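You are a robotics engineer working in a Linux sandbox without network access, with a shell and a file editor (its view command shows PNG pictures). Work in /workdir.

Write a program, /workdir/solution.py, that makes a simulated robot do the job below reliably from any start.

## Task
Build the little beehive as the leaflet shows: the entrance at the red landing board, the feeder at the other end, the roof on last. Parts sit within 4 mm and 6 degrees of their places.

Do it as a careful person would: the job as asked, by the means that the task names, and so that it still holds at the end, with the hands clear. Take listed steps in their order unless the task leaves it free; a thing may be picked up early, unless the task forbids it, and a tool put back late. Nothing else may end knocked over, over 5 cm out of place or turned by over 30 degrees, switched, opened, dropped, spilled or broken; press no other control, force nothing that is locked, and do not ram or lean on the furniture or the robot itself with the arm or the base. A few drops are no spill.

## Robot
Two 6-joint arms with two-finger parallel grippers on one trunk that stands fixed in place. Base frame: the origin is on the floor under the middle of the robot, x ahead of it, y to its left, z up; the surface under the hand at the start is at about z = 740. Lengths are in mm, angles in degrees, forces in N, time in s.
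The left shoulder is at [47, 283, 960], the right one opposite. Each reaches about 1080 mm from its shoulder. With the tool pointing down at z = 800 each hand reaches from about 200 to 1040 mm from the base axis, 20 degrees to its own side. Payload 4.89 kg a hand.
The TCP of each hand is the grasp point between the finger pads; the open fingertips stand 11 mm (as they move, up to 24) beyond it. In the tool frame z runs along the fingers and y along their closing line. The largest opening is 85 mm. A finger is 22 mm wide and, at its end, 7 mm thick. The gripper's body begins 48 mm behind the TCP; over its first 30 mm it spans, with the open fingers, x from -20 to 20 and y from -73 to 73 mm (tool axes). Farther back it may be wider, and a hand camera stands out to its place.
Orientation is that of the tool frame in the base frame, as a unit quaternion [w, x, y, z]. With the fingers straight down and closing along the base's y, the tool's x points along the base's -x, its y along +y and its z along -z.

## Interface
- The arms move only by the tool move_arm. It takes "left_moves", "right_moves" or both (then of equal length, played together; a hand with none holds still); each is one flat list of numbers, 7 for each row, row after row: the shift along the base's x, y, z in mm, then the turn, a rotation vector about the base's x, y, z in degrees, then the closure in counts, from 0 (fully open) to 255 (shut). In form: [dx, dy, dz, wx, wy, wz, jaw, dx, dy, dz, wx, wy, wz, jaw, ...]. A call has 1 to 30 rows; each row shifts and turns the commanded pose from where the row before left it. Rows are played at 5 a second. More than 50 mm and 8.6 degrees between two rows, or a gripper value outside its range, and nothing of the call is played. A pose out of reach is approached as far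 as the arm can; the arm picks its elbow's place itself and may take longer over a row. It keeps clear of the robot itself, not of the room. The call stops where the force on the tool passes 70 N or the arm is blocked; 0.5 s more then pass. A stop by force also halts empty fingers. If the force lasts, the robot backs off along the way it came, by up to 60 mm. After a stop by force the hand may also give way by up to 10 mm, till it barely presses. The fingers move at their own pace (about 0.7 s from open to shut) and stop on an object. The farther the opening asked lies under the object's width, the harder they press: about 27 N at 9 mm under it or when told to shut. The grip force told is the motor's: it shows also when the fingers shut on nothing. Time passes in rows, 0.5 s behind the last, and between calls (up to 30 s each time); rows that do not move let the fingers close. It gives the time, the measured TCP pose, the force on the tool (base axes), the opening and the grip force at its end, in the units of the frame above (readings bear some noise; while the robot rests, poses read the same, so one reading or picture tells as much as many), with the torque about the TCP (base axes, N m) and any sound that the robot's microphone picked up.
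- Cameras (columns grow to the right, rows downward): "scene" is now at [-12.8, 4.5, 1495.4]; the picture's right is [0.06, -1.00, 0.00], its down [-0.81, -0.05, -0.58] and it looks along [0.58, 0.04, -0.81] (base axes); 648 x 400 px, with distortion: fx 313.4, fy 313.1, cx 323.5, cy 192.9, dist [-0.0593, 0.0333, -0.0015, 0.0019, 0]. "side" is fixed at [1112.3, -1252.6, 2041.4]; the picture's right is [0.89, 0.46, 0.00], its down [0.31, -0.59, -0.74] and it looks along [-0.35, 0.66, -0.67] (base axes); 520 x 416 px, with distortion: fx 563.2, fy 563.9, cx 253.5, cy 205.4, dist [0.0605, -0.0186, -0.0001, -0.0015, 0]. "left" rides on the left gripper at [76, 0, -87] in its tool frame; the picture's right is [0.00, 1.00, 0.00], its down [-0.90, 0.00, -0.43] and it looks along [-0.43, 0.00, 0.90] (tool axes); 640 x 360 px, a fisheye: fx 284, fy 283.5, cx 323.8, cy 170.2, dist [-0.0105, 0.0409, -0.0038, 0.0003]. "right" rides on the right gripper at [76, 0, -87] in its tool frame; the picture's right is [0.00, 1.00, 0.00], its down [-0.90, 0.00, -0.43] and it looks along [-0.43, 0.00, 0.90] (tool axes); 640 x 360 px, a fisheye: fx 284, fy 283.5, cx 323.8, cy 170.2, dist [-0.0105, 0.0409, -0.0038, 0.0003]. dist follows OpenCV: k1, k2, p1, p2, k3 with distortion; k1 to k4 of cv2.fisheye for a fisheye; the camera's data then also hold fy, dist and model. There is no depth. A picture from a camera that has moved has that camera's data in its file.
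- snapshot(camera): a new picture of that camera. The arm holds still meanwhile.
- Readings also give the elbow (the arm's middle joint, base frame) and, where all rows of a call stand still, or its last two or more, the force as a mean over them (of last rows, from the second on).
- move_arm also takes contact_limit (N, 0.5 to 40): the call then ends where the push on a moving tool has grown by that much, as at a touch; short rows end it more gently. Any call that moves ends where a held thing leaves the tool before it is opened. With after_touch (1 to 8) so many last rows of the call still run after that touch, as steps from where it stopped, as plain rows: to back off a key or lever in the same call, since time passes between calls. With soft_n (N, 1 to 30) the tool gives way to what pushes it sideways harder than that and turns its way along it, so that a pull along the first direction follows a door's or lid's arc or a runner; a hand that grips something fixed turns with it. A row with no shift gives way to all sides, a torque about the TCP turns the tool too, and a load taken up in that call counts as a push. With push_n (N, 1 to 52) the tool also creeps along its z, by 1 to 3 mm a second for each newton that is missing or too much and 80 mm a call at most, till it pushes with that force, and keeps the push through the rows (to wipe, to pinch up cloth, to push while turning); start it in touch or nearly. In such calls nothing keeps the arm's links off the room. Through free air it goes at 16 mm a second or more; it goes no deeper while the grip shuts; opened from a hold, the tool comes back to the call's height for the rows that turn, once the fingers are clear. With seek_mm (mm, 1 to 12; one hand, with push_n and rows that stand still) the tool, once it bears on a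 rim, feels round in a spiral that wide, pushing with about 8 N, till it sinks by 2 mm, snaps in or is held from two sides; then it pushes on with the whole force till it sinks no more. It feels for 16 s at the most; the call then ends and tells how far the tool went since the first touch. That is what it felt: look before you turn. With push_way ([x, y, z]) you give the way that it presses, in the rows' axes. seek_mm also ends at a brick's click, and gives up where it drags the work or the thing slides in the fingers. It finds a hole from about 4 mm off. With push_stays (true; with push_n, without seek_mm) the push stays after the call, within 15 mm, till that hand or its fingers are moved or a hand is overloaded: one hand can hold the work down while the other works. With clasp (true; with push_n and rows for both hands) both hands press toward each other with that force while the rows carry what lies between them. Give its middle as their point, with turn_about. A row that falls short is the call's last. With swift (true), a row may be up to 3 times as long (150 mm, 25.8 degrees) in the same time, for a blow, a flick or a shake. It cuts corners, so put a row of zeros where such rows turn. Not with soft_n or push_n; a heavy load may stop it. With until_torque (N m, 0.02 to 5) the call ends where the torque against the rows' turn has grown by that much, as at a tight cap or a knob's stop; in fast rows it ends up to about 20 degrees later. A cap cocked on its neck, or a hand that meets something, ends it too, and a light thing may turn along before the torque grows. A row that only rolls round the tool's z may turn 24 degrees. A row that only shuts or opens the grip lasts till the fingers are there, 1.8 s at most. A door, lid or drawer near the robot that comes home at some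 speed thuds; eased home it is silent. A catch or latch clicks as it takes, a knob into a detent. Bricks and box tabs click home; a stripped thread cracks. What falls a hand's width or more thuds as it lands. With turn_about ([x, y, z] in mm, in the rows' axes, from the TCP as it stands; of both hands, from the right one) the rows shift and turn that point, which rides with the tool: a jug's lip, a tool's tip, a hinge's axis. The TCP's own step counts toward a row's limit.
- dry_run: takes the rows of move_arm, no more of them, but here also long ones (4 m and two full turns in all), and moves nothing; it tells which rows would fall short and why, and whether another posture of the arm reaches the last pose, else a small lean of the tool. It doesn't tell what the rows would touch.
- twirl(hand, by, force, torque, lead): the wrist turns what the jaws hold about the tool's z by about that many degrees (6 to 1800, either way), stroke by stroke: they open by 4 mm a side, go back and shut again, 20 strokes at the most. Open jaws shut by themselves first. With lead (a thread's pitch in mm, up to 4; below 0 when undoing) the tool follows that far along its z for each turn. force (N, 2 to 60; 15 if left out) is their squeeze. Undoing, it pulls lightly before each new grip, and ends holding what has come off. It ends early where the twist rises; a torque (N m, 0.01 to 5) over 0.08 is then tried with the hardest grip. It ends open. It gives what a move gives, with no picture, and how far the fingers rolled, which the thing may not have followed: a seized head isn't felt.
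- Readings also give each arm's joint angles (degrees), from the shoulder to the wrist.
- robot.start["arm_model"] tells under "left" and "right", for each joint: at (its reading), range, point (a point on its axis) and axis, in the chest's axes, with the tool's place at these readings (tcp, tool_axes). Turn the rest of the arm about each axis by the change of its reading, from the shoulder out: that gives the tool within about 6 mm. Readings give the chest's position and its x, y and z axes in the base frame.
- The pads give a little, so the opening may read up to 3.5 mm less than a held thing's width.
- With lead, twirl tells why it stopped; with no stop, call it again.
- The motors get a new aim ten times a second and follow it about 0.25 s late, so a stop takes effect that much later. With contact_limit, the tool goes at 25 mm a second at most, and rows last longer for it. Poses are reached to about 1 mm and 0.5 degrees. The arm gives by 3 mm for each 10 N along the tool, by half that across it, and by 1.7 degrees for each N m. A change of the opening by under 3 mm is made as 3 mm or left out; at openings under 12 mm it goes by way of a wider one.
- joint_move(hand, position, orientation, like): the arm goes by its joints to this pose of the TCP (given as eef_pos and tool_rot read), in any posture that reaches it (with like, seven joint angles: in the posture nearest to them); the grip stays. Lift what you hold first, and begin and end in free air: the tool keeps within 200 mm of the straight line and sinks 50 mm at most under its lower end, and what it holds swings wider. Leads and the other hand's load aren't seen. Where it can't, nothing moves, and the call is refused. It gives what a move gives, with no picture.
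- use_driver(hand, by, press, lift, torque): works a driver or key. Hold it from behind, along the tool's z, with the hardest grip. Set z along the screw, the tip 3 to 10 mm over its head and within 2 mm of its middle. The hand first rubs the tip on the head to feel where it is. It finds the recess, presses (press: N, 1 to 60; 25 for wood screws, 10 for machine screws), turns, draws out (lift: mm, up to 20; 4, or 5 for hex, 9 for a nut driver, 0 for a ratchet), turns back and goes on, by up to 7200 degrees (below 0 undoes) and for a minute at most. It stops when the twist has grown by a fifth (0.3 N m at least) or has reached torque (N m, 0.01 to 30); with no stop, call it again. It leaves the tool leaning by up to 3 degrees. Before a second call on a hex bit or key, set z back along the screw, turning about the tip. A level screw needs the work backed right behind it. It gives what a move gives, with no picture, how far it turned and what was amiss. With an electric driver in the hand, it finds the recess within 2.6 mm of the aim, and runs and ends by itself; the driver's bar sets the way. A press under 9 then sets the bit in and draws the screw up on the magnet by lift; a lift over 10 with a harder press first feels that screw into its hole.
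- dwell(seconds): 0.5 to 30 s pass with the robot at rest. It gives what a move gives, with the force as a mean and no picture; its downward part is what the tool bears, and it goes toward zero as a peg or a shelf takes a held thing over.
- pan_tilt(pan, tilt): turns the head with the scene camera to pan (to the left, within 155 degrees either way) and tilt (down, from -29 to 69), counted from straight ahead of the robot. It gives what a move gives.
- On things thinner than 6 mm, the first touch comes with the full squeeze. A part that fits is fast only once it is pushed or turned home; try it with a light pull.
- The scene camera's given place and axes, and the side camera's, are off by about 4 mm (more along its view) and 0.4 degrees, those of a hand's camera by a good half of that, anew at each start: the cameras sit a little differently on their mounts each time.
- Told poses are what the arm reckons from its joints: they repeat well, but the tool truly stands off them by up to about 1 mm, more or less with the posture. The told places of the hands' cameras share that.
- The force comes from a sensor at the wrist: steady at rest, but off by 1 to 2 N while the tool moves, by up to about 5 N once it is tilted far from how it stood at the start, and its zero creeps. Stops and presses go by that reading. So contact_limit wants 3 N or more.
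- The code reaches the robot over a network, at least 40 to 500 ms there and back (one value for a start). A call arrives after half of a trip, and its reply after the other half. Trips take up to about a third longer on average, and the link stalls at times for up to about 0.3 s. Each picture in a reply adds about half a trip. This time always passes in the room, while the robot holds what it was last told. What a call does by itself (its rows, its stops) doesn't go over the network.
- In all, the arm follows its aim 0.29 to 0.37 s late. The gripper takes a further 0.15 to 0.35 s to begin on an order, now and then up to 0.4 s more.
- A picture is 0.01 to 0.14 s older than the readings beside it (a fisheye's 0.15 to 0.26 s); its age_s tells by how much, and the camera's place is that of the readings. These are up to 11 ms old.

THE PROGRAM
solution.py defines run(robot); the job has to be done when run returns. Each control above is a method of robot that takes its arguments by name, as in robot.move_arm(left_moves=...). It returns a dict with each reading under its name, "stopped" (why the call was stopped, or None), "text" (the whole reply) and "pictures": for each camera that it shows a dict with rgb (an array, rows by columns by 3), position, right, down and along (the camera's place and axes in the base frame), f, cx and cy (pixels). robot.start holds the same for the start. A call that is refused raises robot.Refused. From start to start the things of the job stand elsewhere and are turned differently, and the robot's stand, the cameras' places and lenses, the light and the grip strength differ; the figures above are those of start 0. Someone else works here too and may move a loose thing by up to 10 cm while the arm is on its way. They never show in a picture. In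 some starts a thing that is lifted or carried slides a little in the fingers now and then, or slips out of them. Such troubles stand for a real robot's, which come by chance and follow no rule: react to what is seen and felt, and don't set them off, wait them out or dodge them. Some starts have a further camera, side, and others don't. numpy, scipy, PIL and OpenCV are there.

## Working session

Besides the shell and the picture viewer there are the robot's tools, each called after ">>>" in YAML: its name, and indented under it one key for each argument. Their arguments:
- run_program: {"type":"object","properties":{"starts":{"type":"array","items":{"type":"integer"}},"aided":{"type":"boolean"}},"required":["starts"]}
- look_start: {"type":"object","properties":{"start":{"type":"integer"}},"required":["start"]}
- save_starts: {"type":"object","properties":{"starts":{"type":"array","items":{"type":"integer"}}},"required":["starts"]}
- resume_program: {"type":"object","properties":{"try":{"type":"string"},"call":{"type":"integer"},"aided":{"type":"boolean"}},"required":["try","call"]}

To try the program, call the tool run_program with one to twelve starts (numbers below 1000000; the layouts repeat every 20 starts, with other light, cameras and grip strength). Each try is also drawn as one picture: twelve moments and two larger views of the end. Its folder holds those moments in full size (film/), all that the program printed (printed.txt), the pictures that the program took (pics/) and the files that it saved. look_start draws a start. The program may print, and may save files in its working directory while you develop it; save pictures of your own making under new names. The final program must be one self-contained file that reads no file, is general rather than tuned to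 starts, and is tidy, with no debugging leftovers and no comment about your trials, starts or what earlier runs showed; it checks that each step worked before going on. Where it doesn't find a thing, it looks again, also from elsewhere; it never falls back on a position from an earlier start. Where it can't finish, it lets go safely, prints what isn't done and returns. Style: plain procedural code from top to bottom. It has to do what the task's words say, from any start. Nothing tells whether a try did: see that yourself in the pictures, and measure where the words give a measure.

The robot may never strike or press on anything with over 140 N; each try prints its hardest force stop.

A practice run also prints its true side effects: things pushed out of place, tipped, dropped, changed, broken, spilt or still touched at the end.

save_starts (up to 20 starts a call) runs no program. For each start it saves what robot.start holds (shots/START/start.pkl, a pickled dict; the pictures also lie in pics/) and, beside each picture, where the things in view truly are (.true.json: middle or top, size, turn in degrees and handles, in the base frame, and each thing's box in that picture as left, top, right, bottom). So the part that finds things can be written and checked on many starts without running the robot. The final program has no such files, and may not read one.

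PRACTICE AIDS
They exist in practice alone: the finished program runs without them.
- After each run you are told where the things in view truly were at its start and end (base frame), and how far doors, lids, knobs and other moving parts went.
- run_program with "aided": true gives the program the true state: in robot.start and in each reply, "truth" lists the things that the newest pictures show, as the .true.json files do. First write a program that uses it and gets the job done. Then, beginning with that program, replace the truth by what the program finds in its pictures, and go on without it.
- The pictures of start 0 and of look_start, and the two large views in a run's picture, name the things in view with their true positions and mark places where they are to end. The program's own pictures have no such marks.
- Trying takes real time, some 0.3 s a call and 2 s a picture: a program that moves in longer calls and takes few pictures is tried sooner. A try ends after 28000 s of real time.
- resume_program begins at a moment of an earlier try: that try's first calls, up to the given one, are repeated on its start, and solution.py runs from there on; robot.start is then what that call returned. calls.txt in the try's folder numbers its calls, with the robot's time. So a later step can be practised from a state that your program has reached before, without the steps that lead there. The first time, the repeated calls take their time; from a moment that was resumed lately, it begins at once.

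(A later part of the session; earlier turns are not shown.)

```bash
cd /workdir && cat src/55_identify.py src/50_find.py
```

```text
# ---------------------------------------------------------------- telling the parts apart

def centre_of(model):
    return (model["boxes"][:, :, 0].min(0) + model["boxes"][:, :, 1].max(0)) / 2


def middle_of(thing):
    return apply(thing["pose"], centre_of(thing["model"]))


def corners_of(boxes):
    return np.vstack([boxes[:, (0, 1, 2), (i, j, k)] for i in (0, 1) for j in (0, 1) for k in (0, 1)])


def lying(kind, attitude):
    """The pose in which a part with this attitude just touches the table, its middle over the origin."""
    corners = apply(attitude, corners_of(MODELS[kind]["boxes"]))
    x, y, _ = apply(attitude, centre_of(MODELS[kind]))
    return shift(-x, -y, -corners[:, 2].min()) @ attitude


def colour_share(thing, colour, views, others):
    """How much of what the views show of the thing's faces has its colour."""
    boxes, rng = thing["model"]["boxes"], np.random.default_rng(1)
    if thing["kind"] == "frame":  # only its top bar is sure to show no comb
        boxes = boxes[:1]
    chosen = rng.choice(boxes, 150, p=np.ptp(boxes, axis=2).prod(1) / np.ptp(boxes, axis=2).prod(1).sum())
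    inside = rng.uniform(chosen[:, :, 0], chosen[:, :, 1])
    total, count = 0.0, 5.0
    for view in views:
        points = apply(pose_in(view, thing), inside)
        pixels = project(view, points)[None]
        shown = sample(clear_mask(view), pixels)[0] > 0.9
        shown[shown] = ~hidden(view, points[shown], [t for t in others if t is not thing and t["kind"] != "table"])
        total, count = total + sample(colour_mask(view, colour), pixels)[0, shown].sum(), count + shown.sum()
    return total / count


def measure(thing, views, spread, others):
    """Fits a thing that stands still; the spread is in its place, height, lean and yaw. Gives its support."""
    place, height, lean, yaw = spread
    if thing["kind"] == "cork" and abs(thing["pose"][2, 2]) > 0.9:
        yaw = 0.01
    pivot = inv(thing["pose"]) @ shift(*middle_of(thing)) @ turn(z=yaw_of(thing["pose"]))
    support = fit(thing, views, (place, place, height, lean, lean, yaw), others, pivot)
    share = colour_share(thing, KINDS[thing["kind"]][1], views, others)
    thing.update(match=support.mean() * min(1.0, share / 0.6) * min(1.0, len(support) / 20), samples=len(support))
    return support


def nearest_views(views, point, count):
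    """The views that show this point from closest by."""
    def remoteness(view):
        shown = sample(clear_mask(view), project(view, point)[None, None])[0, 0]
        return np.linalg.norm(eye_of(view)[:3, 3] - point) + 500 * (1 - shown)
    return sorted(views, key=remoteness)[:count]


def evidence_for(detail, pose, views, others):
    """How much more edge the views show of this detail of a part than chance would give."""
    return (fit(make_thing(detail, pose), views, (0.5, 0.5, 0.5, 0, 0, 0), others, search=False) - CHANCE).sum()


def support_by_axis(thing, views, others):
    """The support of the thing's edges along each of its three axes."""
    totals, counts = np.zeros(3), np.full(3, 3.0)
    for seen in gather(views, thing, others, 4):
        totals += np.bincount(seen["axis"], pull(seen, np.zeros(len(seen["axis"])), 0.8)[1], 3)
        counts += np.bincount(seen["axis"], minlength=3)
    return totals / counts


def about_middle(rotation):
    """The pose that turns a post or a wall about its middle."""
    return shift(z=WALL_HEIGHT / 2) @ rotation @ shift(z=-WALL_HEIGHT / 2)


def end_wall_at(pose, views, others, fallen):
    """The end wall at this pose, told by the entrance's rails and notch, which also show its way round. The plain
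    wall looks the same upside down; if it has toppled, its foot is taken to be the rim that is nearer to its rack."""
    flips = (0, 180) if fallen else (0,)
    poses = [pose @ about_middle(turn(y=flip)) @ turn(z=yaw) for flip in flips for yaw in (0, 180)]
    rails = [evidence_for("rails", pose, views, others) for pose in poses]
    notch = [evidence_for("notch", pose, views, others) if 45 < lean_of(pose) < 135 else 0 for pose in poses]
    if max(rails) > 25 or max(notch) > 0:
        return make_thing("entrance wall", poses[np.argmax(np.add(rails, notch))])
    racks = [other["pose"] @ shift(z=-20) for other in others if other.get("holds") == "plain wall"]
    return make_thing("plain wall", min(poses, key=lambda pose: sum(distance(pose, rack) for rack in racks) + pose[2, 3]))


def identify(kind, pose, views, others, fallen=False):
    """The part at about this pose, turned as the views show it: a post by its grooves and its ends, a wall by
    its rims and sides. A part that has fallen may lean any way."""
    spread = (2, 3, 5, 4) if fallen or kind == "slide" else (2, 1.5, 0.3, 3)
    kind, turns = "plain wall" if kind == "entrance wall" else kind, [turn()]
    if kind == "post":
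        turns = [turn(z=yaw) for yaw in (0, 90, 180, 270)]
    if "wall" in kind and fallen:
        turns = [turn(), about_middle(turn(y=90 if kind == "plain wall" else 180))]
    variants = [make_thing(kind, pose @ rotation) for rotation in turns]
    thing = max(variants, key=lambda variant: (measure(variant, views, spread, others) - CHANCE).sum())
    if kind == "frame" and fallen:  # a wooden rim looks much like a top bar or a post, but its edges all run one way
        thing["match"] *= min(1.0, support_by_axis(thing, views, others)[1] / 0.22)
    if kind == "post" and fallen:
        thing["match"] *= min(1.0, support_by_axis(thing, views, others).min() / 0.15)
        thing["match"] *= min(1.0, colour_share(thing, "wood", views, others) / 0.85)
    if kind == "post" and lean_of(thing["pose"]) > 45:
        thing["pose"] = max(thing["pose"], thing["pose"] @ about_middle(turn(*(180 * unit(vec(1, 1, 0))))),
                            key=lambda pose: evidence_for("post's ends", pose, views, others))
    if kind == "plain wall":
        thing.update(end_wall_at(thing["pose"], views, others, fallen))
    return thing


def is_plausible(thing, others, fallen):
    """False if the thing would lie deep in another, or hang in the air. One that has fallen may have pushed loose
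    things aside, but must not be mistaken for one of its own colour."""
    def tolerance(kind):
        is_pushed = fallen and kind in KINDS and KINDS[kind][1] != KINDS[thing["kind"]][1]
        return np.inf if "rack" in kind else 12 if kind in ("leaflet", "table") else 9 if is_pushed else 4

    pose, boxes = thing["pose"], thing["model"]["boxes"]
    return (all(clearance(pose, boxes, [other]) > -tolerance(other["kind"]) for other in others)
            and clearance(pose, boxes, others) < 20)


def rests_of(kind, fallen):
    """The poses in which a part may stand or lie. After a fall it may lean any way, and lie on something."""
    rests = [shift(z=height) for height in KINDS[kind][2]]
    if kind == "slide":
        rests += [lying(kind, turn(x=tilt)) for tilt in (56.6, 38, 20)]
    if fallen:
        for along in (0,) if kind in ("post", "cork") else range(-90, 91, 15):
            for across in np.linspace(0, 180, 1 + round(12 * np.cos(np.radians(along)))):
                rest = lying(kind, turn(y=along) @ turn(x=across))
                top = 170 if np.abs(rest[2, :3]).max() > 0.92 else 140
                rests += [shift(z=height) @ rest for height in range(0, top, 16)]
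    return rests


def guesses_at(kind, views, area, others, count, fallen):
    """The likeliest poses of a part of this kind, by colour and outline. A frame on its side also shows its comb."""
    rests, poses = rests_of(kind, fallen), []
    searches = [(model_of(kind, fallen), KINDS[kind][1], rests, 120)]
    if kind == "frame" and fallen:
        searches.append((MODELS["comb"], "comb", [rest for rest in rests if abs(rest[2, 1]) > 0.4], 20))
    for model, colour, rests, most in searches:
        guesses = []
        for best in proposals(views, model, colour, rests, area, count + 6, 300 if fallen else 30):
            guesses += [guess for guess in best if is_plausible(make_thing(kind, guess[1]), others, fallen)][:count + 1]
        poses += [pose for _, pose in sorted(guesses, key=lambda guess: -guess[0])[:most]]
    return poses


def find(kind, views, area, others, count=1, fallen=False):
    """Up to so many parts of a kind in the area that are none of the other things."""
    sought, found = "plain wall" if kind == "entrance wall" else kind, []
    candidates = [identify(sought, pose, nearest_views(views, apply(pose, centre_of(MODELS[kind])), 5), others, fallen)
                  for pose in guesses_at(sought, views, area, others, count, fallen)]
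    for thing in sorted(candidates, key=lambda thing: -thing["match"]):
        if (thing["kind"] == kind or fallen) and thing["match"] > 0.25 and is_plausible(thing, others + found, fallen):
            found.append(thing)
    return found[:count]


def find_leaflet(views, area, others):
    """The leaflet, which leans back from the robot, as a list of one or none."""
    found, feet = [], proposals(views, MODELS["leaflet's foot"], "white", [shift(z=3) @ turn(x=-30)], area, 5)[0]
    for (_, pose), aside in product(feet, (-44, -22, 0, 22, 44)):
        facing = upright(pose) @ turn(z=180 * (pose[:2, 1] @ pose[:2, 3] < 0))
        leaflet = make_thing("leaflet", facing @ shift(aside) @ turn(x=-30))
        support = fit(leaflet, views, (6, 3, 2, 1, 0.1, 1), others).mean()
        found.append(dict(leaflet, match=support * colour_share(leaflet, "white", views, others)))
    return [leaflet for leaflet in sorted(found, key=lambda leaflet: -leaflet["match"])[:1] if leaflet["match"] > 0.15]


def racks_of(parts, table):
    """The racks, as boxes around the parts that stand in them."""
    racks = []
    for part in parts:
        _, _, heights, boxes = KINDS[part["kind"]]
        if boxes and abs(part["pose"][2, 3] - table - heights[0]) < 4:
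            racks.append(dict(make_thing("rack", upright(part["pose"])), model=shape([], plain=boxes), holds=part["kind"]))
    return racks


def find_post_rack(posts, views, others):
    """The rack of the posts, with the slide's holder at one end, as a list of one or none."""
    racks = [make_thing("post rack", upright(post["pose"]) @ shift(-x)) for post in posts[:1] for x in POST_SLOTS]
    for rack in racks:
        rack["match"] = fit(rack, nearest_views(views, rack["pose"][:3, 3], 5), (1, 1, 0.5, 0.01, 0.01, 1), others).mean()
    return sorted(racks, key=lambda rack: -rack["match"])[:1]


# ---------------------------------------------------------------- finding things by colour

COLOURS = {  # ranges of hue, saturation and value; further ranges are for glare and for shade
    "red": [((-20, 14), (0.52, 2), (0.12, 2))],
    "wood": [((21, 42), (0.28, 0.76), (0.3, 2)), ((21, 62), (0.08, 0.5), (0.9, 2)), ((30, 42), (0.45, 0.76), (0.14, 2))],
    "yellow": [((38.5, 62), (0.55, 2), (0.3, 2)), ((44, 64), (0.33, 2), (0.88, 2)), ((37, 62), (0.74, 2), (0.14, 2))],
    "comb": [((37, 64), (0.55, 2), (0.2, 2)), ((30, 64), (0.5, 2), (0.6, 2)), ((42, 64), (0.25, 2), (0.88, 2))],
    "green": [((95, 165), (0.39, 2), (0.08, 2)), ((106, 165), (0.28, 2), (0.08, 2))],
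    "blue": [((180, 230), (0.24, 2), (0.12, 2))],
    "grey and blue": [((-90, 400), (-1, 0.3), (0.3, 2)), ((180, 230), (0.24, 2), (0.12, 2))],
    "white": [((-90, 400), (-1, 0.22), (0.3, 2))],
}
FLOOR_COLOUR = vec(0.71, 0.52, 0.32)
CELL = 2.5  # the pitch of the search grid


def colour_mask(view, colour):
    """For each pixel, from 0 to 1, how well it has this colour."""
    if colour not in view:
        hsv = cv2.cvtColor(view["rgb"] * np.float32(GAINS[view["camera"]]), cv2.COLOR_RGB2HSV)
        hsv[..., 0] = (hsv[..., 0] + 60) % 360 - 60
        softness = np.float32([4, 0.08, 0.1])
        within = [np.minimum(hsv - r[:, 0], r[:, 1] - hsv) / softness for r in np.float32(COLOURS[colour])]
        view[colour] = np.clip(0.5 + np.min(within, 3).max(0), 0, 1)
    return view[colour]


def clear_mask(view):
    """1 for the pixels that show the room, 0 for the lens's border and the hand's own fingers."""
    if "clear" not in view:
        rows, columns = np.indices(view["rgb"].shape[:2])
        view["clear"] = in_picture(view, np.stack([columns, rows], -1), 1).astype(np.float32)
        if view["tool"] is not None:
            for limits in finger_boxes(view["opening"]) + HAND_BODY[:1]:
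                pixels = project(view, apply(view["tool"], box_edges(np.array([limits]) + vec(-2, 2))[:, :3]))
                cv2.fillConvexPoly(view["clear"], cv2.convexHull(pixels.astype(np.int32)), 0)
    return view["clear"]


def balance_colours(views, floor):
    """Sets the gains of the views' camera so that the floor board has its own colour and is not darker."""
    points, colours = apply(floor["pose"], outline(160, 80, 0)[:, :3]), []
    for view in views:
        pixels = project(view, points)[None]
        colours.extend(sample(view["rgb"], pixels)[sample(clear_mask(view), pixels) > 0.9])
    if colours:
        gains = FLOOR_COLOUR / np.maximum(np.median(colours, 0), 0.05)
        GAINS[views[0]["camera"]] = gains / min(1, gains.mean())


def level_maps(views, colour, xs, ys, heights):
    """Maps of a level grid at each height, as means over the views: the colour's share, and the edges' doubled
    direction as a complex number."""
    shares, directions = (np.zeros((len(heights), len(xs), len(ys)), kind) for kind in (np.float32, np.complex64))
    for share, direction, z in zip(shares, directions, heights):
        grid, count = np.stack(np.broadcast_arrays(xs[:, None], ys, z), -1), 0.7
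        for view in views:
            pixels = project(view, grid)
            clear = cv2.erode(sample(clear_mask(view), pixels), None)
            lab = sample(view["lab"], pixels)
            dx, dy = (cv2.Sobel(lab, -1, *order, scale=0.25) for order in ((0, 1), (1, 0)))
            xx, yy, xy = (np.einsum("ijk,ijk->ij", a, b) for a, b in ((dx, dx), (dy, dy), (dx, dy)))
            share += clear * sample(colour_mask(view, colour), pixels)
            unclaimed = cv2.erode(sample(view["unclaimed"], pixels), None)
            direction += clear * unclaimed * (yy - xx - 2j * xy) / (xx + yy + 8.0 ** 2)
            count = count + clear
        share /= count
        direction /= count
    return shares, directions


def top_template(model, rest, depth):
    """Points on the upper faces of a model in this resting pose and samples of its upper edges, down to that depth."""
    corners, up, rng = apply(rest, corners_of(model["boxes"])), rest[2, :3], np.random.default_rng(1)
    top = corners[:, 2].max()
    points = np.c_[rng.uniform(corners.min(0), corners.max(0), (400, 3))[:, :2], np.full(400, top)]
    points[:, 2] -= first_hit(model["boxes"], apply(inv(rest), points), -up)
    edges = model["edges"][np.isinf(first_hit(model["boxes"] + vec(-0.5, 0.5), model["edges"][:, :3] + 2 * up, up))]
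    edges = np.c_[apply(rest, edges[:, :3]), edges[:, 3:] @ rest[:3, :3].T]
    edges = edges[(edges[:, 2] > top - depth) & (np.abs(edges[:, 5]) < 0.7)]
    return points[points[:, 2] > top - depth][:40], rng.permutation(edges)[:80]


def best_places(inner, edges, heights, shares, directions, border, count):
    """The scores, cells and yaws at which a template best suits the maps. A few of its points weed out most places."""
    points, (_, length, width) = np.vstack([inner, edges[:, :3]]), shares.shape
    level, flat = np.abs(points[:, 2:] - heights).argmin(1), points[:, 0] + 1j * points[:, 1]
    stride, margin = (1, 7) if np.abs(flat).max() < 100 else (2, 21)
    likely = cv2.dilate((shares[np.unique(level)].max(0) > 0.45).astype(np.uint8), np.ones((margin, margin)))
    i, j = border + stride * np.array(np.nonzero(likely[border:-border:stride, border:-border:stride]))
    places, best, yaws = i * width + j, np.zeros(len(i)), np.zeros(len(i))
    for yaw in np.arange(0, 360, min(10, 220 / np.abs(flat).max())):
        turned = np.round(flat * np.exp(1j * np.radians(yaw)) / CELL)
        cells = ((level * length + turned.real) * width + turned.imag).astype(int)
        weights = np.exp(-2j * (np.arctan2(edges[:, 4], edges[:, 3]) + np.radians(yaw))).astype(np.complex64)
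        kept = np.arange(len(i))
        for every in (8, 3, 1):
            share = shares.take(cells[:len(inner):every, None] + places[kept]).mean(0)
            kept, share = kept[share > 0.3], share[share > 0.3]
            score = share * (weights[::every] @ directions.take(cells[len(inner)::every, None] + places[kept])).real
            order = np.argsort(-score)[:20 + len(kept) // every]
            kept, score = kept[order], score[order] / len(edges)
        yaws[kept[score > best[kept]]] = yaw
        best[kept] = np.maximum(best[kept], score)
    found = []
    while len(found) < count and best.max(initial=0) > 0.04:
        k = best.argmax()
        found.append((best[k], i[k], j[k], yaws[k]))
        local = apply(turn(z=-yaws[k]), np.c_[i - i[k], j - j[k], 0 * i] * CELL)
        best[(np.abs(local[:, :2]) < np.abs(points[:, :2]).max(0) + 12).all(1)] = 0
    return found


def proposals(views, model, colour, rests, area, count, depth=30):
    """For each resting pose, the poses within the area that best suit the colour and the outline, with their scores."""
    templates = [top_template(model, rest, depth) for rest in rests]
    points = np.vstack([rows[:, :3] for template in templates for rows in template])
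    heights, border = 3 * np.unique(np.round(points[:, 2] / 3)), int(np.hypot(*points[:, :2].T).max() / CELL) + 3
    xs, ys = (np.arange(low - border * CELL, high + border * CELL, CELL) for low, high in area[:2])
    maps = level_maps(views, colour, xs, ys, area[2] + heights)
    return [[(score, shift(xs[i], ys[j], area[2]) @ turn(z=yaw) @ rest)
             for score, i, j, yaw in best_places(*template, heights, *maps, border, count)]
            for rest, template in zip(rests, templates)]
```

```bash
cd /workdir && cat dev/tail.py dev/x5.py dev/x5b.py dev/lib.py dev/t87.py | cut -c1-170; cat src/20_models.py
```

```text
# ---- development hooks
import pickle as _pk, time as _time, traceback as _tb
np.set_printoptions(suppress=True, precision=2, linewidth=170)
def fmt(T): return np.round(np.r_[T[:3, 3], Rotation.from_matrix(T[:3, :3]).as_euler('xyz', degrees=True)], 1).tolist()
def _r(v, n=1): return np.round(np.array(v, float), n).tolist()
_LOG = open('log.txt', 'a'); _D = [0]; _N = [0]; _C = [0]; _T0 = _time.time()
def log(*a): print('%6.1f' % STATE.get('reading', {}).get('clock', 0), ' ' * _D[0], *a, file=_LOG, flush=True)
_look = look
_TR = [None]
def look(hand):
    r = STATE["robot"].snapshot(camera=hand); _TR[0] = r.get('truth')
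    v = make_view(hand, r["pictures"][hand], STATE["reading"][hand + "_eef_pos"], grip_width(hand)); _C[0] += 1
    _N[0] += 1
    keep = {k: v[k] for k in ('camera', 'told', 'tool', 'opening', 'focal', 'centre', 'dist', 'fisheye')}
    _pk.dump(dict(view=keep, png=cv2.imencode('.png', v['raw'])[1], mount=dict(MOUNT), gains=dict(GAINS), things=[{k: t[k] for k in t if k != 'model' or t['model'] is not
    v['n'] = _N[0]
    p = held_by(hand); x = ''
    if p and _TR[0]:
        P = tool_pose(hand) @ p['pose']; c = apply(P, centre_of(p['model'])); t = min(_TR[0], key=lambda t: np.linalg.norm(c - t['centre']))
        x = 'TRUE %s off %s yaw %s tilt %s' % (t['name'], _r(t['centre'] - c), _r(wrap(t['yaw'] - yaw_of(P))), t['tilt'])
    log('LOOK', _N[0], hand, x)
    return v
_make_view = make_view
def make_view(camera, picture, *a, **k):
    v = _make_view(camera, picture, *a, **k); v['raw'] = picture['rgb']; return v
_call = call; _A = [None]
def call(name, **a):
    for h in HANDS:
        if h + '_moves' in a:
            _A[0] = tool_pose(h)
            for r in np.reshape(a[h + '_moves'], (-1, 7)):
                p = _A[0][:3, 3] + r[:3]; _A[0] = turn(*r[3:6]) @ _A[0]; _A[0][:3, 3] = p
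    st = _call(name, **a); _C[0] += 1
    for h in HANDS:
        if h + '_moves' in a:
            R = STATE['reading']; T = tool_pose(h); A = _A[0]
            log('.', _C[0], h[0], len(a[h + '_moves']) // 7, 'cl%s' % a['contact_limit'] if 'contact_limit' in a else '', _r(T[:3, 3]), 'err', _r(T[:3, 3] - A[:3, 3]), _r
                ('STOP ' + str(st).replace('the force on the tool changed by as much as was asked; the commanded pose now lies on the', '').replace('stopped in ', '')[:(3
    return st
_fit = fit
def fit(thing, views, spread, others=(), pivot=np.eye(4), search=True):
    p = thing['pose']; s = _fit(thing, views, spread, others, pivot, search)
    if not _Q[0]: log('fit', thing['kind'], thing['hand'] or '', 'd', _r(step_of(inv(p @ pivot) @ thing['pose'] @ pivot), 2), 'sup %.2f n %d' % (s.mean(), len(s)), fmt(th
    return s
_Q = [0]
def _short(x):
    if isinstance(x, dict): return x.get('kind', 'view') + (str(fmt(x['pose'])) + ('m%.2f' % x['match'] if 'match' in x else '') if 'kind' in x else '') if 'width' not in
    if isinstance(x, np.ndarray): return str(fmt(x)) if x.shape == (4, 4) else str(_r(x)) if x.size < 8 else 'array'
    if isinstance(x, (list, tuple)): return '(' + ', '.join(_short(i) for i in x[:6]) + ')'
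    if isinstance(x, float): return '%.2f' % x
    return str(x)
def _wrap(name, quiet=False, args=True):
    if name not in globals(): return
    f = globals()[name]
    def g(*a, **k):
        log('>', name, _short(a[:3]) if args else ''); _D[0] += 1; _Q[0] += quiet
        try: r = f(*a, **k)
        finally: _D[0] -= 1; _Q[0] -= quiet
        log('<', name, _short(r), *([_short(a[name != 'sits'] if name != 'confirmed' else THINGS[-1])] if name in ('sits', 'take', 'confirmed', 'grasp') else []))
        return r
    globals()[name] = g
for _n in 'stand_up hand_over accept meeting_pose grasp fit_part take lower let_go sits park survey search_for lose put_back measure_hive deliver sight confirmed'.split()
_bf = best_fit
def best_fit(thing, poses, views, spread, pivot=np.eye(4)):
    _Q[0] += 1
    try: r = _bf(thing, poses, views, spread, pivot)
    finally: _Q[0] -= 1
    log('best', thing['kind'], thing['hand'] or '', len(poses), 'd', _r(step_of(inv(thing['pose'] @ pivot) @ r[1] @ pivot), 1), 'sup %.2f' % r[0])
    return r
for _n in 'find find_leaflet find_floor find_post_rack'.split(): _wrap(_n, True, False)
_wrap('choose', args=False)
_wic = way_is_clear
def way_is_clear(*a):
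    r = _wic(*a); _C[0] += 1
    if not r: log('DRY-F', a[0], fmt(a[1]), fmt(a[2]))
    return r
_ho = off_seat
def off_seat(*a):
    r = _ho(*a); log('height %.2f lean %.1f' % r); return r
_run = run
def run(robot):
    try: _run(robot)
    except Exception: log(_tb.format_exc()); raise
    finally: log('END real %.0f cpu %.0f' % (_time.time() - _T0, _time.process_time()))
def felt(hand): return vec(*STATE["reading"][hand + "_wrist_force"])


# ---- resume hook: _RESUME = (run, view, first step, last step, working hand)
def build_hive():
    run_, n, first, last, hand = _RESUME
    d = _pk.load(open('/workdir/runs/%s/view%03d.pkl' % (run_, n), 'rb'))
    rb = STATE['robot']
    if 'arm_model' not in rb.start: rb.start['arm_model'] = _pk.load(open('/workdir/shots/%d/start.pkl' % (int(run_.split('start')[1]) % 20), 'rb'))['arm_model']
    MOUNT.update(d['mount']); GAINS.update(d['gains']); _N[0] = 200
    THINGS[:] = [dict(t, model=t.get('model', MODELS.get(t['kind']))) for t in d['things']]
    STATE['hive'] = hive = THINGS[0]; STATE['working'] = hand
    for t in THINGS:
        if t['kind'] == 'rack' and 'holds' not in t:
            w = np.ptp(t['model']['boxes'][0, 0]); y = t['pose'][1, 3] - hive['pose'][1, 3]
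            t['holds'] = 'side wall' if w > 200 else 'frame' if w < 100 else 'plain wall' if y > 310 else 'entrance wall'
            t['model'] = shape([], plain=KINDS[t['holds']][3])
    for t in [t for t in THINGS if t['hand']]:
        STATE['opening'][t['hand']] = 0
        if not is_holding(t['hand'], t['grip']): lose(t)
    done = first
    while done < last and fit_part(*STEPS[done]): done += 1
    park(STATE['working'])
    return STEPS[done:]

_begin = begin
def begin(robot):
    robot.start.setdefault("chest position", [0, 0, 960]); _begin(robot)
_RESUME = ('031_start220', 98, 12, 15, 'right')
import glob, pickle, sys
for _f in sorted(glob.glob('/workdir/src/*.py')):
    exec(compile(open(_f).read(), _f, 'exec'))
def qpose(st, h):
    q = st[h+'_tool_rot']; T = shift(*st[h+'_eef_pos']); T[:3, :3] = Rotation.from_quat([q[1], q[2], q[3], q[0]]).as_matrix(); return T
def loadv(f, h=None):
    d = pickle.load(open(f, 'rb')); st = d['state']
    if h is None: h = min(('left', 'right'), key=lambda h: np.linalg.norm(np.array(st[h+'_eef_pos'])-d['pic']['position']))
    v = make_view(h, d['pic'], st[h+'_eef_pos'], st[h+'_grip_width']); v['raw'] = d['pic']['rgb']; v['name'] = f.split('/')[-1][:-4]; v['state'] = st
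    return v
def draw(view, things, others=(), sc=3, crop=True, gamma=0.8):
    raw = view.get('raw', (view['rgb']*255).astype(np.uint8))
    im = cv2.resize((255*(raw[:, :, ::-1]/255.)**gamma).astype(np.uint8), None, fx=sc, fy=sc, interpolation=cv2.INTER_CUBIC)
    allp = []
    for t in things:
        for s in gather([view], t, list(things)+list(others), 4):
            miss, trust = pull(s, np.zeros(len(s['local'])), 0.8)
            for p, tr in zip(s['pixels'], trust):
                q = (p+.5)*sc-.5; allp.append(q)
                cv2.circle(im, (int(q[0]*16), int(q[1]*16)), 16, (255, 255, 0) if tr > .25 else (255, 0, 255), -1, cv2.LINE_AA, 4)
    if crop and allp:
        a = np.maximum(np.min(allp, 0)-25, 0).astype(int); b = (np.max(allp, 0)+25).astype(int)
        im = im[a[1]:b[1], a[0]:b[0]]
    im = im[::-1, ::-1].copy() if view['fisheye'] else im.copy()
    cv2.putText(im, view.get('name', ''), (3, 14), 0, .5, (0, 255, 255), 1)
    return im
def pack(ims, W=1900):
    rows = [[]]
    for i in ims:
        if i.shape[1] > W: i = i[:, :W-2]
        if sum(k.shape[1]+2 for k in rows[-1])+i.shape[1]+2 > W: rows.append([])
        rows[-1].append(i)
    out = []
    for l in rows:
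        if not l: continue
        H = max(i.shape[0] for i in l); r = np.hstack([cv2.copyMakeBorder(i, 0, H-i.shape[0]+2, 0, 2, 0) for i in l]); out.append(r)
    W = max(r.shape[1] for r in out)
    return np.vstack([cv2.copyMakeBorder(r, 0, 0, 0, W-r.shape[1], 0) for r in out])
def ortho(view, pose, ra, rb, sc=4, grid=10, gamma=.7):
    s = np.arange(ra[0], ra[1], 1/sc); t = np.arange(rb[1], rb[0], -1/sc)
    P = np.stack(np.broadcast_arrays(s[None, :], t[:, None], 0.), -1)
    uv = project(view, apply(pose, P)).astype(np.float32)
    raw = view.get('raw', (view['rgb']*255).astype(np.uint8))
    im = cv2.remap((255*(raw[:, :, ::-1]/255.)**gamma).astype(np.uint8), uv[..., 0], uv[..., 1], cv2.INTER_CUBIC)
    ov = im.copy()
    for v in np.arange(np.ceil(ra[0]/grid)*grid, ra[1], grid):
        x = int(round((v-ra[0])*sc)); cv2.line(ov, (x, 0), (x, im.shape[0]), (255, 255, 0), 1)
    for v in np.arange(np.ceil(rb[0]/grid)*grid, rb[1], grid):
        y = int(round((rb[1]-v)*sc)); cv2.line(ov, (0, y), (im.shape[1], y), (255, 255, 0), 1)
    im = cv2.addWeighted(im, .78, ov, .22, 0)
    lab = grid*max(1, int(np.ceil(36/(grid*sc))))
    for v in np.arange(np.ceil(ra[0]/lab)*lab, ra[1], lab): cv2.putText(im, '%d' % v, (int((v-ra[0])*sc)-8, 10), 0, .35, (0, 255, 255), 1)
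    for v in np.arange(np.ceil(rb[0]/lab)*lab, rb[1], lab): cv2.putText(im, '%d' % v, (0, int((rb[1]-v)*sc)+4), 0, .35, (0, 255, 255), 1)
    return im
def fmt(T): return np.round(np.r_[T[:3, 3], Rotation.from_matrix(T[:3, :3]).as_euler('xyz', degrees=True)], 2).tolist()
np.set_printoptions(suppress=True, precision=2, linewidth=170)
def dimfit(builder, dims, groups, free, its=4, others=()):
    """groups: (views, pose, hand, spread); builder(dims) -> model; fits the dims named in free"""
    things = [dict(kind='x', model=builder(dims), pose=g[1], hand=g[2]) for g in groups]
    for it in range(its):
        m0 = builder(dims); 
        for t in things: t['model'] = m0
        dE = []
        for k in free:
            d = dict(dims); d[k] += 1e-4; e = builder(d)['edges']
            if e.shape != m0['edges'].shape:
                d[k] -= 2e-4; e = builder(d)['edges']; dE.append(-(e[:, :3]-m0['edges'][:, :3])/1e-4)
            else: dE.append((e[:, :3]-m0['edges'][:, :3])/1e-4)
        terms = []; n = len(free)+6*len(things)
        for i, (t, g) in enumerate(zip(things, groups)):
            if it == 0: fit(t, g[0], g[3], list(things)+list(others))
            for s in gather(g[0], t, list(things)+list(others), 6):
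                J = np.zeros((len(s['local']), n)); J[:, len(free)+6*i:len(free)+6*i+6] = offset_slopes(s, np.eye(4))
                for j, de in enumerate(dE):
                    s2 = dict(s); s2['local'] = s['local']+.05*de[np.linalg.norm(m0['edges'][None, :, :3]-s['local'][:, None], axis=2).argmin(1)]
                    J[:, j] = edge_offsets(s2, pose_in(s['view'], t), eye_of(s['view']))/.05
                terms.append((s, J))
        sp = np.r_[np.full(len(free), 3.), np.ravel([np.maximum(g[3], 1e-3) for g in groups])]; x = np.zeros(n)
        for _ in range(8):
            A, b = np.diag(sp**-2), -x/sp**2
            for s, J in terms:
                miss, tr = pull(s, J@x, [2.5, 1.5, 1, 1, 1, 1, 1, 1][it]); A = A+(J.T*tr)@J; b = b+(J.T*tr)@miss
            x = x+np.linalg.solve(A, b)
        for j, k in enumerate(free): dims[k] += x[j]
        for i, t in enumerate(things): t['pose'] = t['pose']@nudge(x[len(free)+6*i:len(free)+6*i+6])
    sd = np.sqrt(np.diag(np.linalg.inv(A)))*.5
    print({k: '%.2f+-%.2f' % (dims[k], sd[j]) for j, k in enumerate(free)})
    m0 = builder(dims)
    for t in things: t['model'] = m0; print('  pose', fmt(t['pose']))
    return things
OFF={0:(0,0),5:(0,0),16:(0,0),19:(0,0),1:(0,-50),18:(0,-50),2:(-50,-100),7:(-50,-100),17:(-50,-100),3:(-100,0),8:(-100,0),12:(-100,0),4:(100,0),9:(100,0),10:(100,0),14:(1
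_GR=[None]
def set_gains(run):
    if _GR[0]==run: return
    _GR[0]=run; old=dict(MOUNT)
    try:
        ref=loadn(run,19); MOUNT.update(ref['mount']); vs=[loadn(run,n) for n in range(1,19)]
        for h in HANDS: balance_colours([v for v in vs if v['camera']==h],things_of(ref)[0])
    except FileNotFoundError: pass
    MOUNT.update(old)
def loadn(run, n):
    d = pickle.load(open('/workdir/runs/%s/view%03d.pkl' % (run, n), 'rb')); v = dict(d['view'])
    set_gains(run)
    v['raw'] = cv2.imdecode(d['png'], 1); rgb = cv2.GaussianBlur(v['raw'].astype(np.float32) / 255, (0, 0), 0.7)
    v.update(rgb=rgb, lab=cv2.cvtColor(rgb, cv2.COLOR_RGB2Lab) * np.float32([1, 1.3, 1.3]), unclaimed=np.ones(rgb.shape[:2], np.float32), name='%s:%d' % (run, n), mount=d
    return v
def ray(v, px):
    px = vec(639-px[0], 359-px[1]); from scipy.optimize import least_squares
    r = least_squares(lambda a: to_pixels(v, vec(a[0], a[1], 1))-px, [0.01, 0.01]).x
    E = eye_of(v); return E[:3, 3], unit(E[:3, :3]@vec(*r, 1))
def onz(v, px, z=740):
    o, d = ray(v, px); return o+d*(z-o[2])/d[2]
def tri(*obs):
    A = np.zeros((3, 3)); b = np.zeros(3)
    for v, px in obs:
        o, d = ray(v, px); M = np.eye(3)-np.outer(d, d); A += M; b += M@o
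    return np.linalg.solve(A, b)
def things_of(v):
    return [dict(t, model=t.get('model', MODELS.get(t['kind']))) for t in v['things']]
class FakeRobot: pass
def fake(start):
    r = FakeRobot(); r.start = pickle.load(open('/workdir/shots/%d/start.pkl' % (start % 20), 'rb')); g = dict(GAINS); begin(r); GAINS.update(g); return r
def topmap(things, centre, half=220, sc=2, extra=()):
    im = np.full((int(2*half*sc),)*2+(3,), 255, np.uint8)
    def px(P): return np.c_[(half-(P[:, 1]-centre[1]))*sc, (half-(P[:, 0]-centre[0]))*sc].astype(np.int32)
    cols = {'slide': (0, 0, 255), 'feeder': (0, 160, 0), 'leaflet': (128, 128, 128), 'side wall': (255, 0, 0), 'floor': (0, 120, 200)}
    for pose, boxes, c in [(t['pose'], t['model']['boxes'], cols.get(t['kind'], (60, 80, 100))) for t in things if t['kind'] != 'table' and not t['hand']]+[(p, b, (255, 0
        for b in boxes: cv2.polylines(im, [cv2.convexHull(px(apply(pose, corners_of(b[None]))))], True, c, 1, cv2.LINE_AA)
    return im
def why(pose, opening, obstacles):
    b = hand_boxes(opening)
    return [(t['kind'], round(g, 1), round(g2, 1)) for t in obstacles for g, g2 in [(clearance(pose, b, [t], -45*pose[:3, 2]), clearance(pose, b, [t], (0, 0, 200)))] if m
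_things_of = things_of
def things_of(v):
    th = _things_of(v); hive = [t for t in th if t['kind'] == 'floor']
    for t in th:
        if t['kind'] == 'rack' and 'holds' not in t:
            n = np.ptp(t['model']['boxes'][0, 0]); y = t['pose'][1, 3] - hive[0]['pose'][1, 3]
            t['holds'] = 'side wall' if n > 200 else 'frame' if n < 100 else 'plain wall' if y > 310 else 'entrance wall'
            t['model'] = shape([], plain=KINDS[t['holds']][3])
    return th
import os; os.environ['OMP_NUM_THREADS']=os.environ['OPENBLAS_NUM_THREADS']='1'
exec(open('/workdir/dev/t85.py').read()); cv2.setNumThreads(1)
import time
def one(run):
    out=[]
    hive=find_floor([loadp(f'/workdir/runs/{run}/pics/000_scene.png')],((150, 1000), (-600, 600), 740), MODELS["floor"])
    for hand in ('right','left'):
        vs=[loadp(f) for f in pics(run,hand)[:9]]
        old=dict(hive); MOUNT[hand]=np.eye(4); fit(old,vs,(8,8,3,.01,.01,1.5)); fit_mount(hand,vs,old); m0=MOUNT[hand]
        t=time.process_time(); s=calibrate(hand,vs,hive); t=time.process_time()-t
        out.append('%s %s min %.2f mount %s dOld %.2f %.0fs'%(run[-3:],hand[0],s,np.round(step_of(MOUNT[hand]),1).tolist(),distance(m0,MOUNT[hand]),t))
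    return ' | '.join(out)
if __name__=='__main__':
    from multiprocessing import Pool
    runs=sorted(os.path.basename(r) for r in glob.glob('/workdir/runs/03[27]_start*'))[::-1]
    with Pool(os.cpu_count()) as P:
        for r in P.imap(one,runs): print(r,flush=True)
# ---------------------------------------------------------------- the kit and the hand
# The hive's frame lies on the floor board, midway between the mortises, x toward the entrance.
# Each part's frame lies at the middle of its foot, x along its length and z up.

FLOOR_HEIGHT = 24.0
HALF_LENGTH, HALF_WIDTH = 118.0, 67.0  # from the hive's middle to a post's
WALL_HEIGHT = 110.0
NOTCHES = (-90.0, -54.0, -18.0, 18.0, 54.0, 90.0)
NOTCH_DEPTH = 9.5
CORNERS = ((1, 1), (-1, 1), (-1, -1), (1, -1))
MORTISES = [outline(14.6, 14.6, 0, i * HALF_LENGTH, j * HALF_WIDTH, 1.5) for i, j in CORNERS]

RAILS = [box(s * 20, s * 32, -15, -11, 0, 32) for s in (-1, 1)] + [box(s * 26, s * 32, -11, -5, 0, 32) for s in (-1, 1)]
NOTCH_EDGES = [line((x0, y, z0), (x1, y, z1)) for y in (-5, 5)
               for x0, z0, x1, z1 in ((-17, 0, -17, 11), (-17, 11, 17, 11), (17, 11, 17, 0))]
FRAME_BARS = [slab(144, 16, 83, 92), slab(102, 12, 0, 6)] + [slab(7, 15, 6, 83, s * 47.5) for s in (-1, 1)]
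COMB = slab(89, 2, 6, 83)
CORK_RIMS = [circle(18.9, 21.2), circle(18.9, 8.8), circle(13, 0)]
END_WALL_RACK, SIDE_WALL_RACK = ([slab(length, 46, -8, 0)] + [slab(16, 8, 0, 24, i * peg, j * 10) for i, j in CORNERS]
                                 for length, peg in ((140, 46), (278, 97)))
POST_SLOTS = (-33.0, -91.0, -149.0, -207.0)  # from the slide's holder

MODELS = {
    "floor": shape([], MORTISES + [outline(305.5, 174, 0, 14.75), outline(26.5, 169, 0, 153.1)],
                   [slab(305.5, 174, -FLOOR_HEIGHT, 0, 14.75)]),
    "landing board": shape([slab(26.5, 169, -1, 0)]),
    "post": shape([box(-8, 14, -8, 14, 0, 110), box(-14, -8, 5.5, 14, 0, 110), box(5.5, 14, -14, -8, 0, 110),
                   box(-14, -5.5, -14, -5.5, 0, 110)], plain=[slab(14, 14, -16, 0), slab(7, 7, 110, 119)]),
    "post's ends": shape([slab(14, 14, -16, 0)], [circle(4, 119)], [slab(28, 28, 0, 110)]),
    "side wall": shape([slab(219, 10, 0, WALL_HEIGHT - NOTCH_DEPTH)]
                       + [slab(18.3, 10, 0, WALL_HEIGHT, x) for x in (-72, -36, 0, 36, 72)]
                       + [box(s * 98.8, s * 109.5, -5, 5, 0, WALL_HEIGHT) for s in (-1, 1)]),
    "plain wall": shape([slab(117, 10, 0, WALL_HEIGHT)]),
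    "entrance wall": shape([slab(117, 10, 11, WALL_HEIGHT)]
                           + [box(s * 17, s * 58.5, -5, 5, 0, 11) for s in (-1, 1)] + RAILS),
    "rails": shape(RAILS, plain=[slab(117, 10, 0, WALL_HEIGHT)]),
    "notch": shape([], NOTCH_EDGES, [slab(117, 10, 11, WALL_HEIGHT)]),
    "slide": shape([slab(50, 4.5, 0, 46), box(-7, 7, -19.5, -2, 26.5, 46)]),
    "feeder": shape([slab(102, 3, 0, 94, 0, s * 10.5) for s in (-1, 1)] + [slab(3, 24, 0, 94, s * 49.5) for s in (-1, 1)]
                    + [slab(102, 24, 0, 3)] + [box(s * 51, s * 72, -8, 8, 85, 94) for s in (-1, 1)]),
    "frame": shape(FRAME_BARS[:1], plain=FRAME_BARS[1:] + [COMB]),
    "lying frame": shape(FRAME_BARS),
    "comb": shape([], [shape(FRAME_BARS)["edges"]], [COMB]),
    "crown board": shape([slab(264, 162, 0, 8)] + [slab(264, 8, 8, 24, 0, s * 77) for s in (-1, 1)]
                         + [slab(8, 162, 8, 24, s * 128) for s in (-1, 1)]
                         + [slab(14, 146, 8, 24, s * 52) for s in (-1, 1)], [circle(15.2, 8)]),
    "cork": shape([], CORK_RIMS[:2], disc(18, 9, 21) + disc(14, 0, 9)),
    "lying cork": shape([], CORK_RIMS, disc(18, 9, 21) + disc(14, 0, 9)),
    "roof": shape([slab(281.5, 179.5, 30.5, 36.5), slab(120, 20, 36.5, 58.5)]
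                  + [slab(281.5, 7, 0, 30.5, 0, s * 86.25) for s in (-1, 1)]
                  + [slab(7, 165.5, 0, 30.5, s * 137.25) for s in (-1, 1)], [outline(267.5, 165.5, 30.5)]),
    "post rack": shape([box(s * 3, s * 11, -24, 24, 0, 20) for s in (-1, 1)],
                       [outline(14.6, 14.6, 0, x, 0, 1.5) for x in POST_SLOTS] + [outline(261, 48, 0, -102.5)],
                       [slab(261, 48, -18, 0, -102.5)]),
    "rack": shape([]),
    "leaflet": shape([slab(421, 2, 0, 297)]),
    "leaflet's foot": shape([], [line((-210, -1, 0), (210, -1, 0))], [slab(421, 2, 0, 30)]),
    "shoulder": shape([], plain=[box(-200, 60, -60, 60, -60, 250)]),
    "joint": shape([], plain=disc(55, -55, 55)),
    "table": shape([], plain=[slab(3000, 3000, -40, 0)]),
}

# For each kind of part: how many there are, its colour, the heights of its foot over the table in its rack
# or standing free, and the rack's boxes around it.
KINDS = {
    "post": (4, "wood", (18,), []),
    "plain wall": (1, "yellow", (8,), END_WALL_RACK),
    "entrance wall": (1, "yellow", (8,), END_WALL_RACK),
    "side wall": (2, "blue", (8,), SIDE_WALL_RACK),
    "frame": (5, "wood", (14,), [slab(10, 108, -14, 91, s * 67) for s in (-1, 1)]),
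    "feeder": (1, "green", (12, 0), []),
    "crown board": (1, "wood", (0,), []),
    "roof": (1, "grey and blue", (0,), []),
    "cork": (1, "wood", (0,), []),
    "slide": (1, "red", (18,), []),
}

HAND_BODY = ([box(-20, 20, -40, 40, -95, -54), box(-57, -30, -20, 20, -114, -70)] + disc(40, -200, -82)
             + disc(55, -300, -190))
HAND_CAMERA = [box(58, 94, -16, 16, -106, -72), box(30, 70, -12, 12, -114, -94)]


def tip_reach(opening):
    """How far the fingertips stand beyond the TCP at this opening."""
    swing = 5.8 + opening / 2
    return -32.6 + np.sqrt(57.0 ** 2 - (swing - 12.0) ** 2)


def finger_boxes(opening):
    half, tip = opening / 2, tip_reach(opening)
    boxes = []
    for s in (-1, 1):
        boxes += [box(-11, 11, s * half, s * (half + 7.5), tip - 37.5, tip),
                  box(-11, 11, s * half, s * (half + 14), tip - 50, tip - 6.5),
                  box(-14, 14, s * half, s * (half + 32), tip - 55, tip - 36)]
        for part in np.linspace(0, 0.75, 4):
            inner = max(half * (1 - part - 0.25), min(half, 8))
            outer = (half + 32) + (part + 0.25) * (max(half + 32, 66) - half - 32)
            low = tip - 52
            boxes.append(box(-20, 20, s * inner, s * outer, low + (-75 - low) * (part + 0.25), low + (-75 - low) * part))
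    return boxes


def hand_boxes(opening):
    return np.array(finger_boxes(opening) + HAND_BODY + HAND_CAMERA, float)
```

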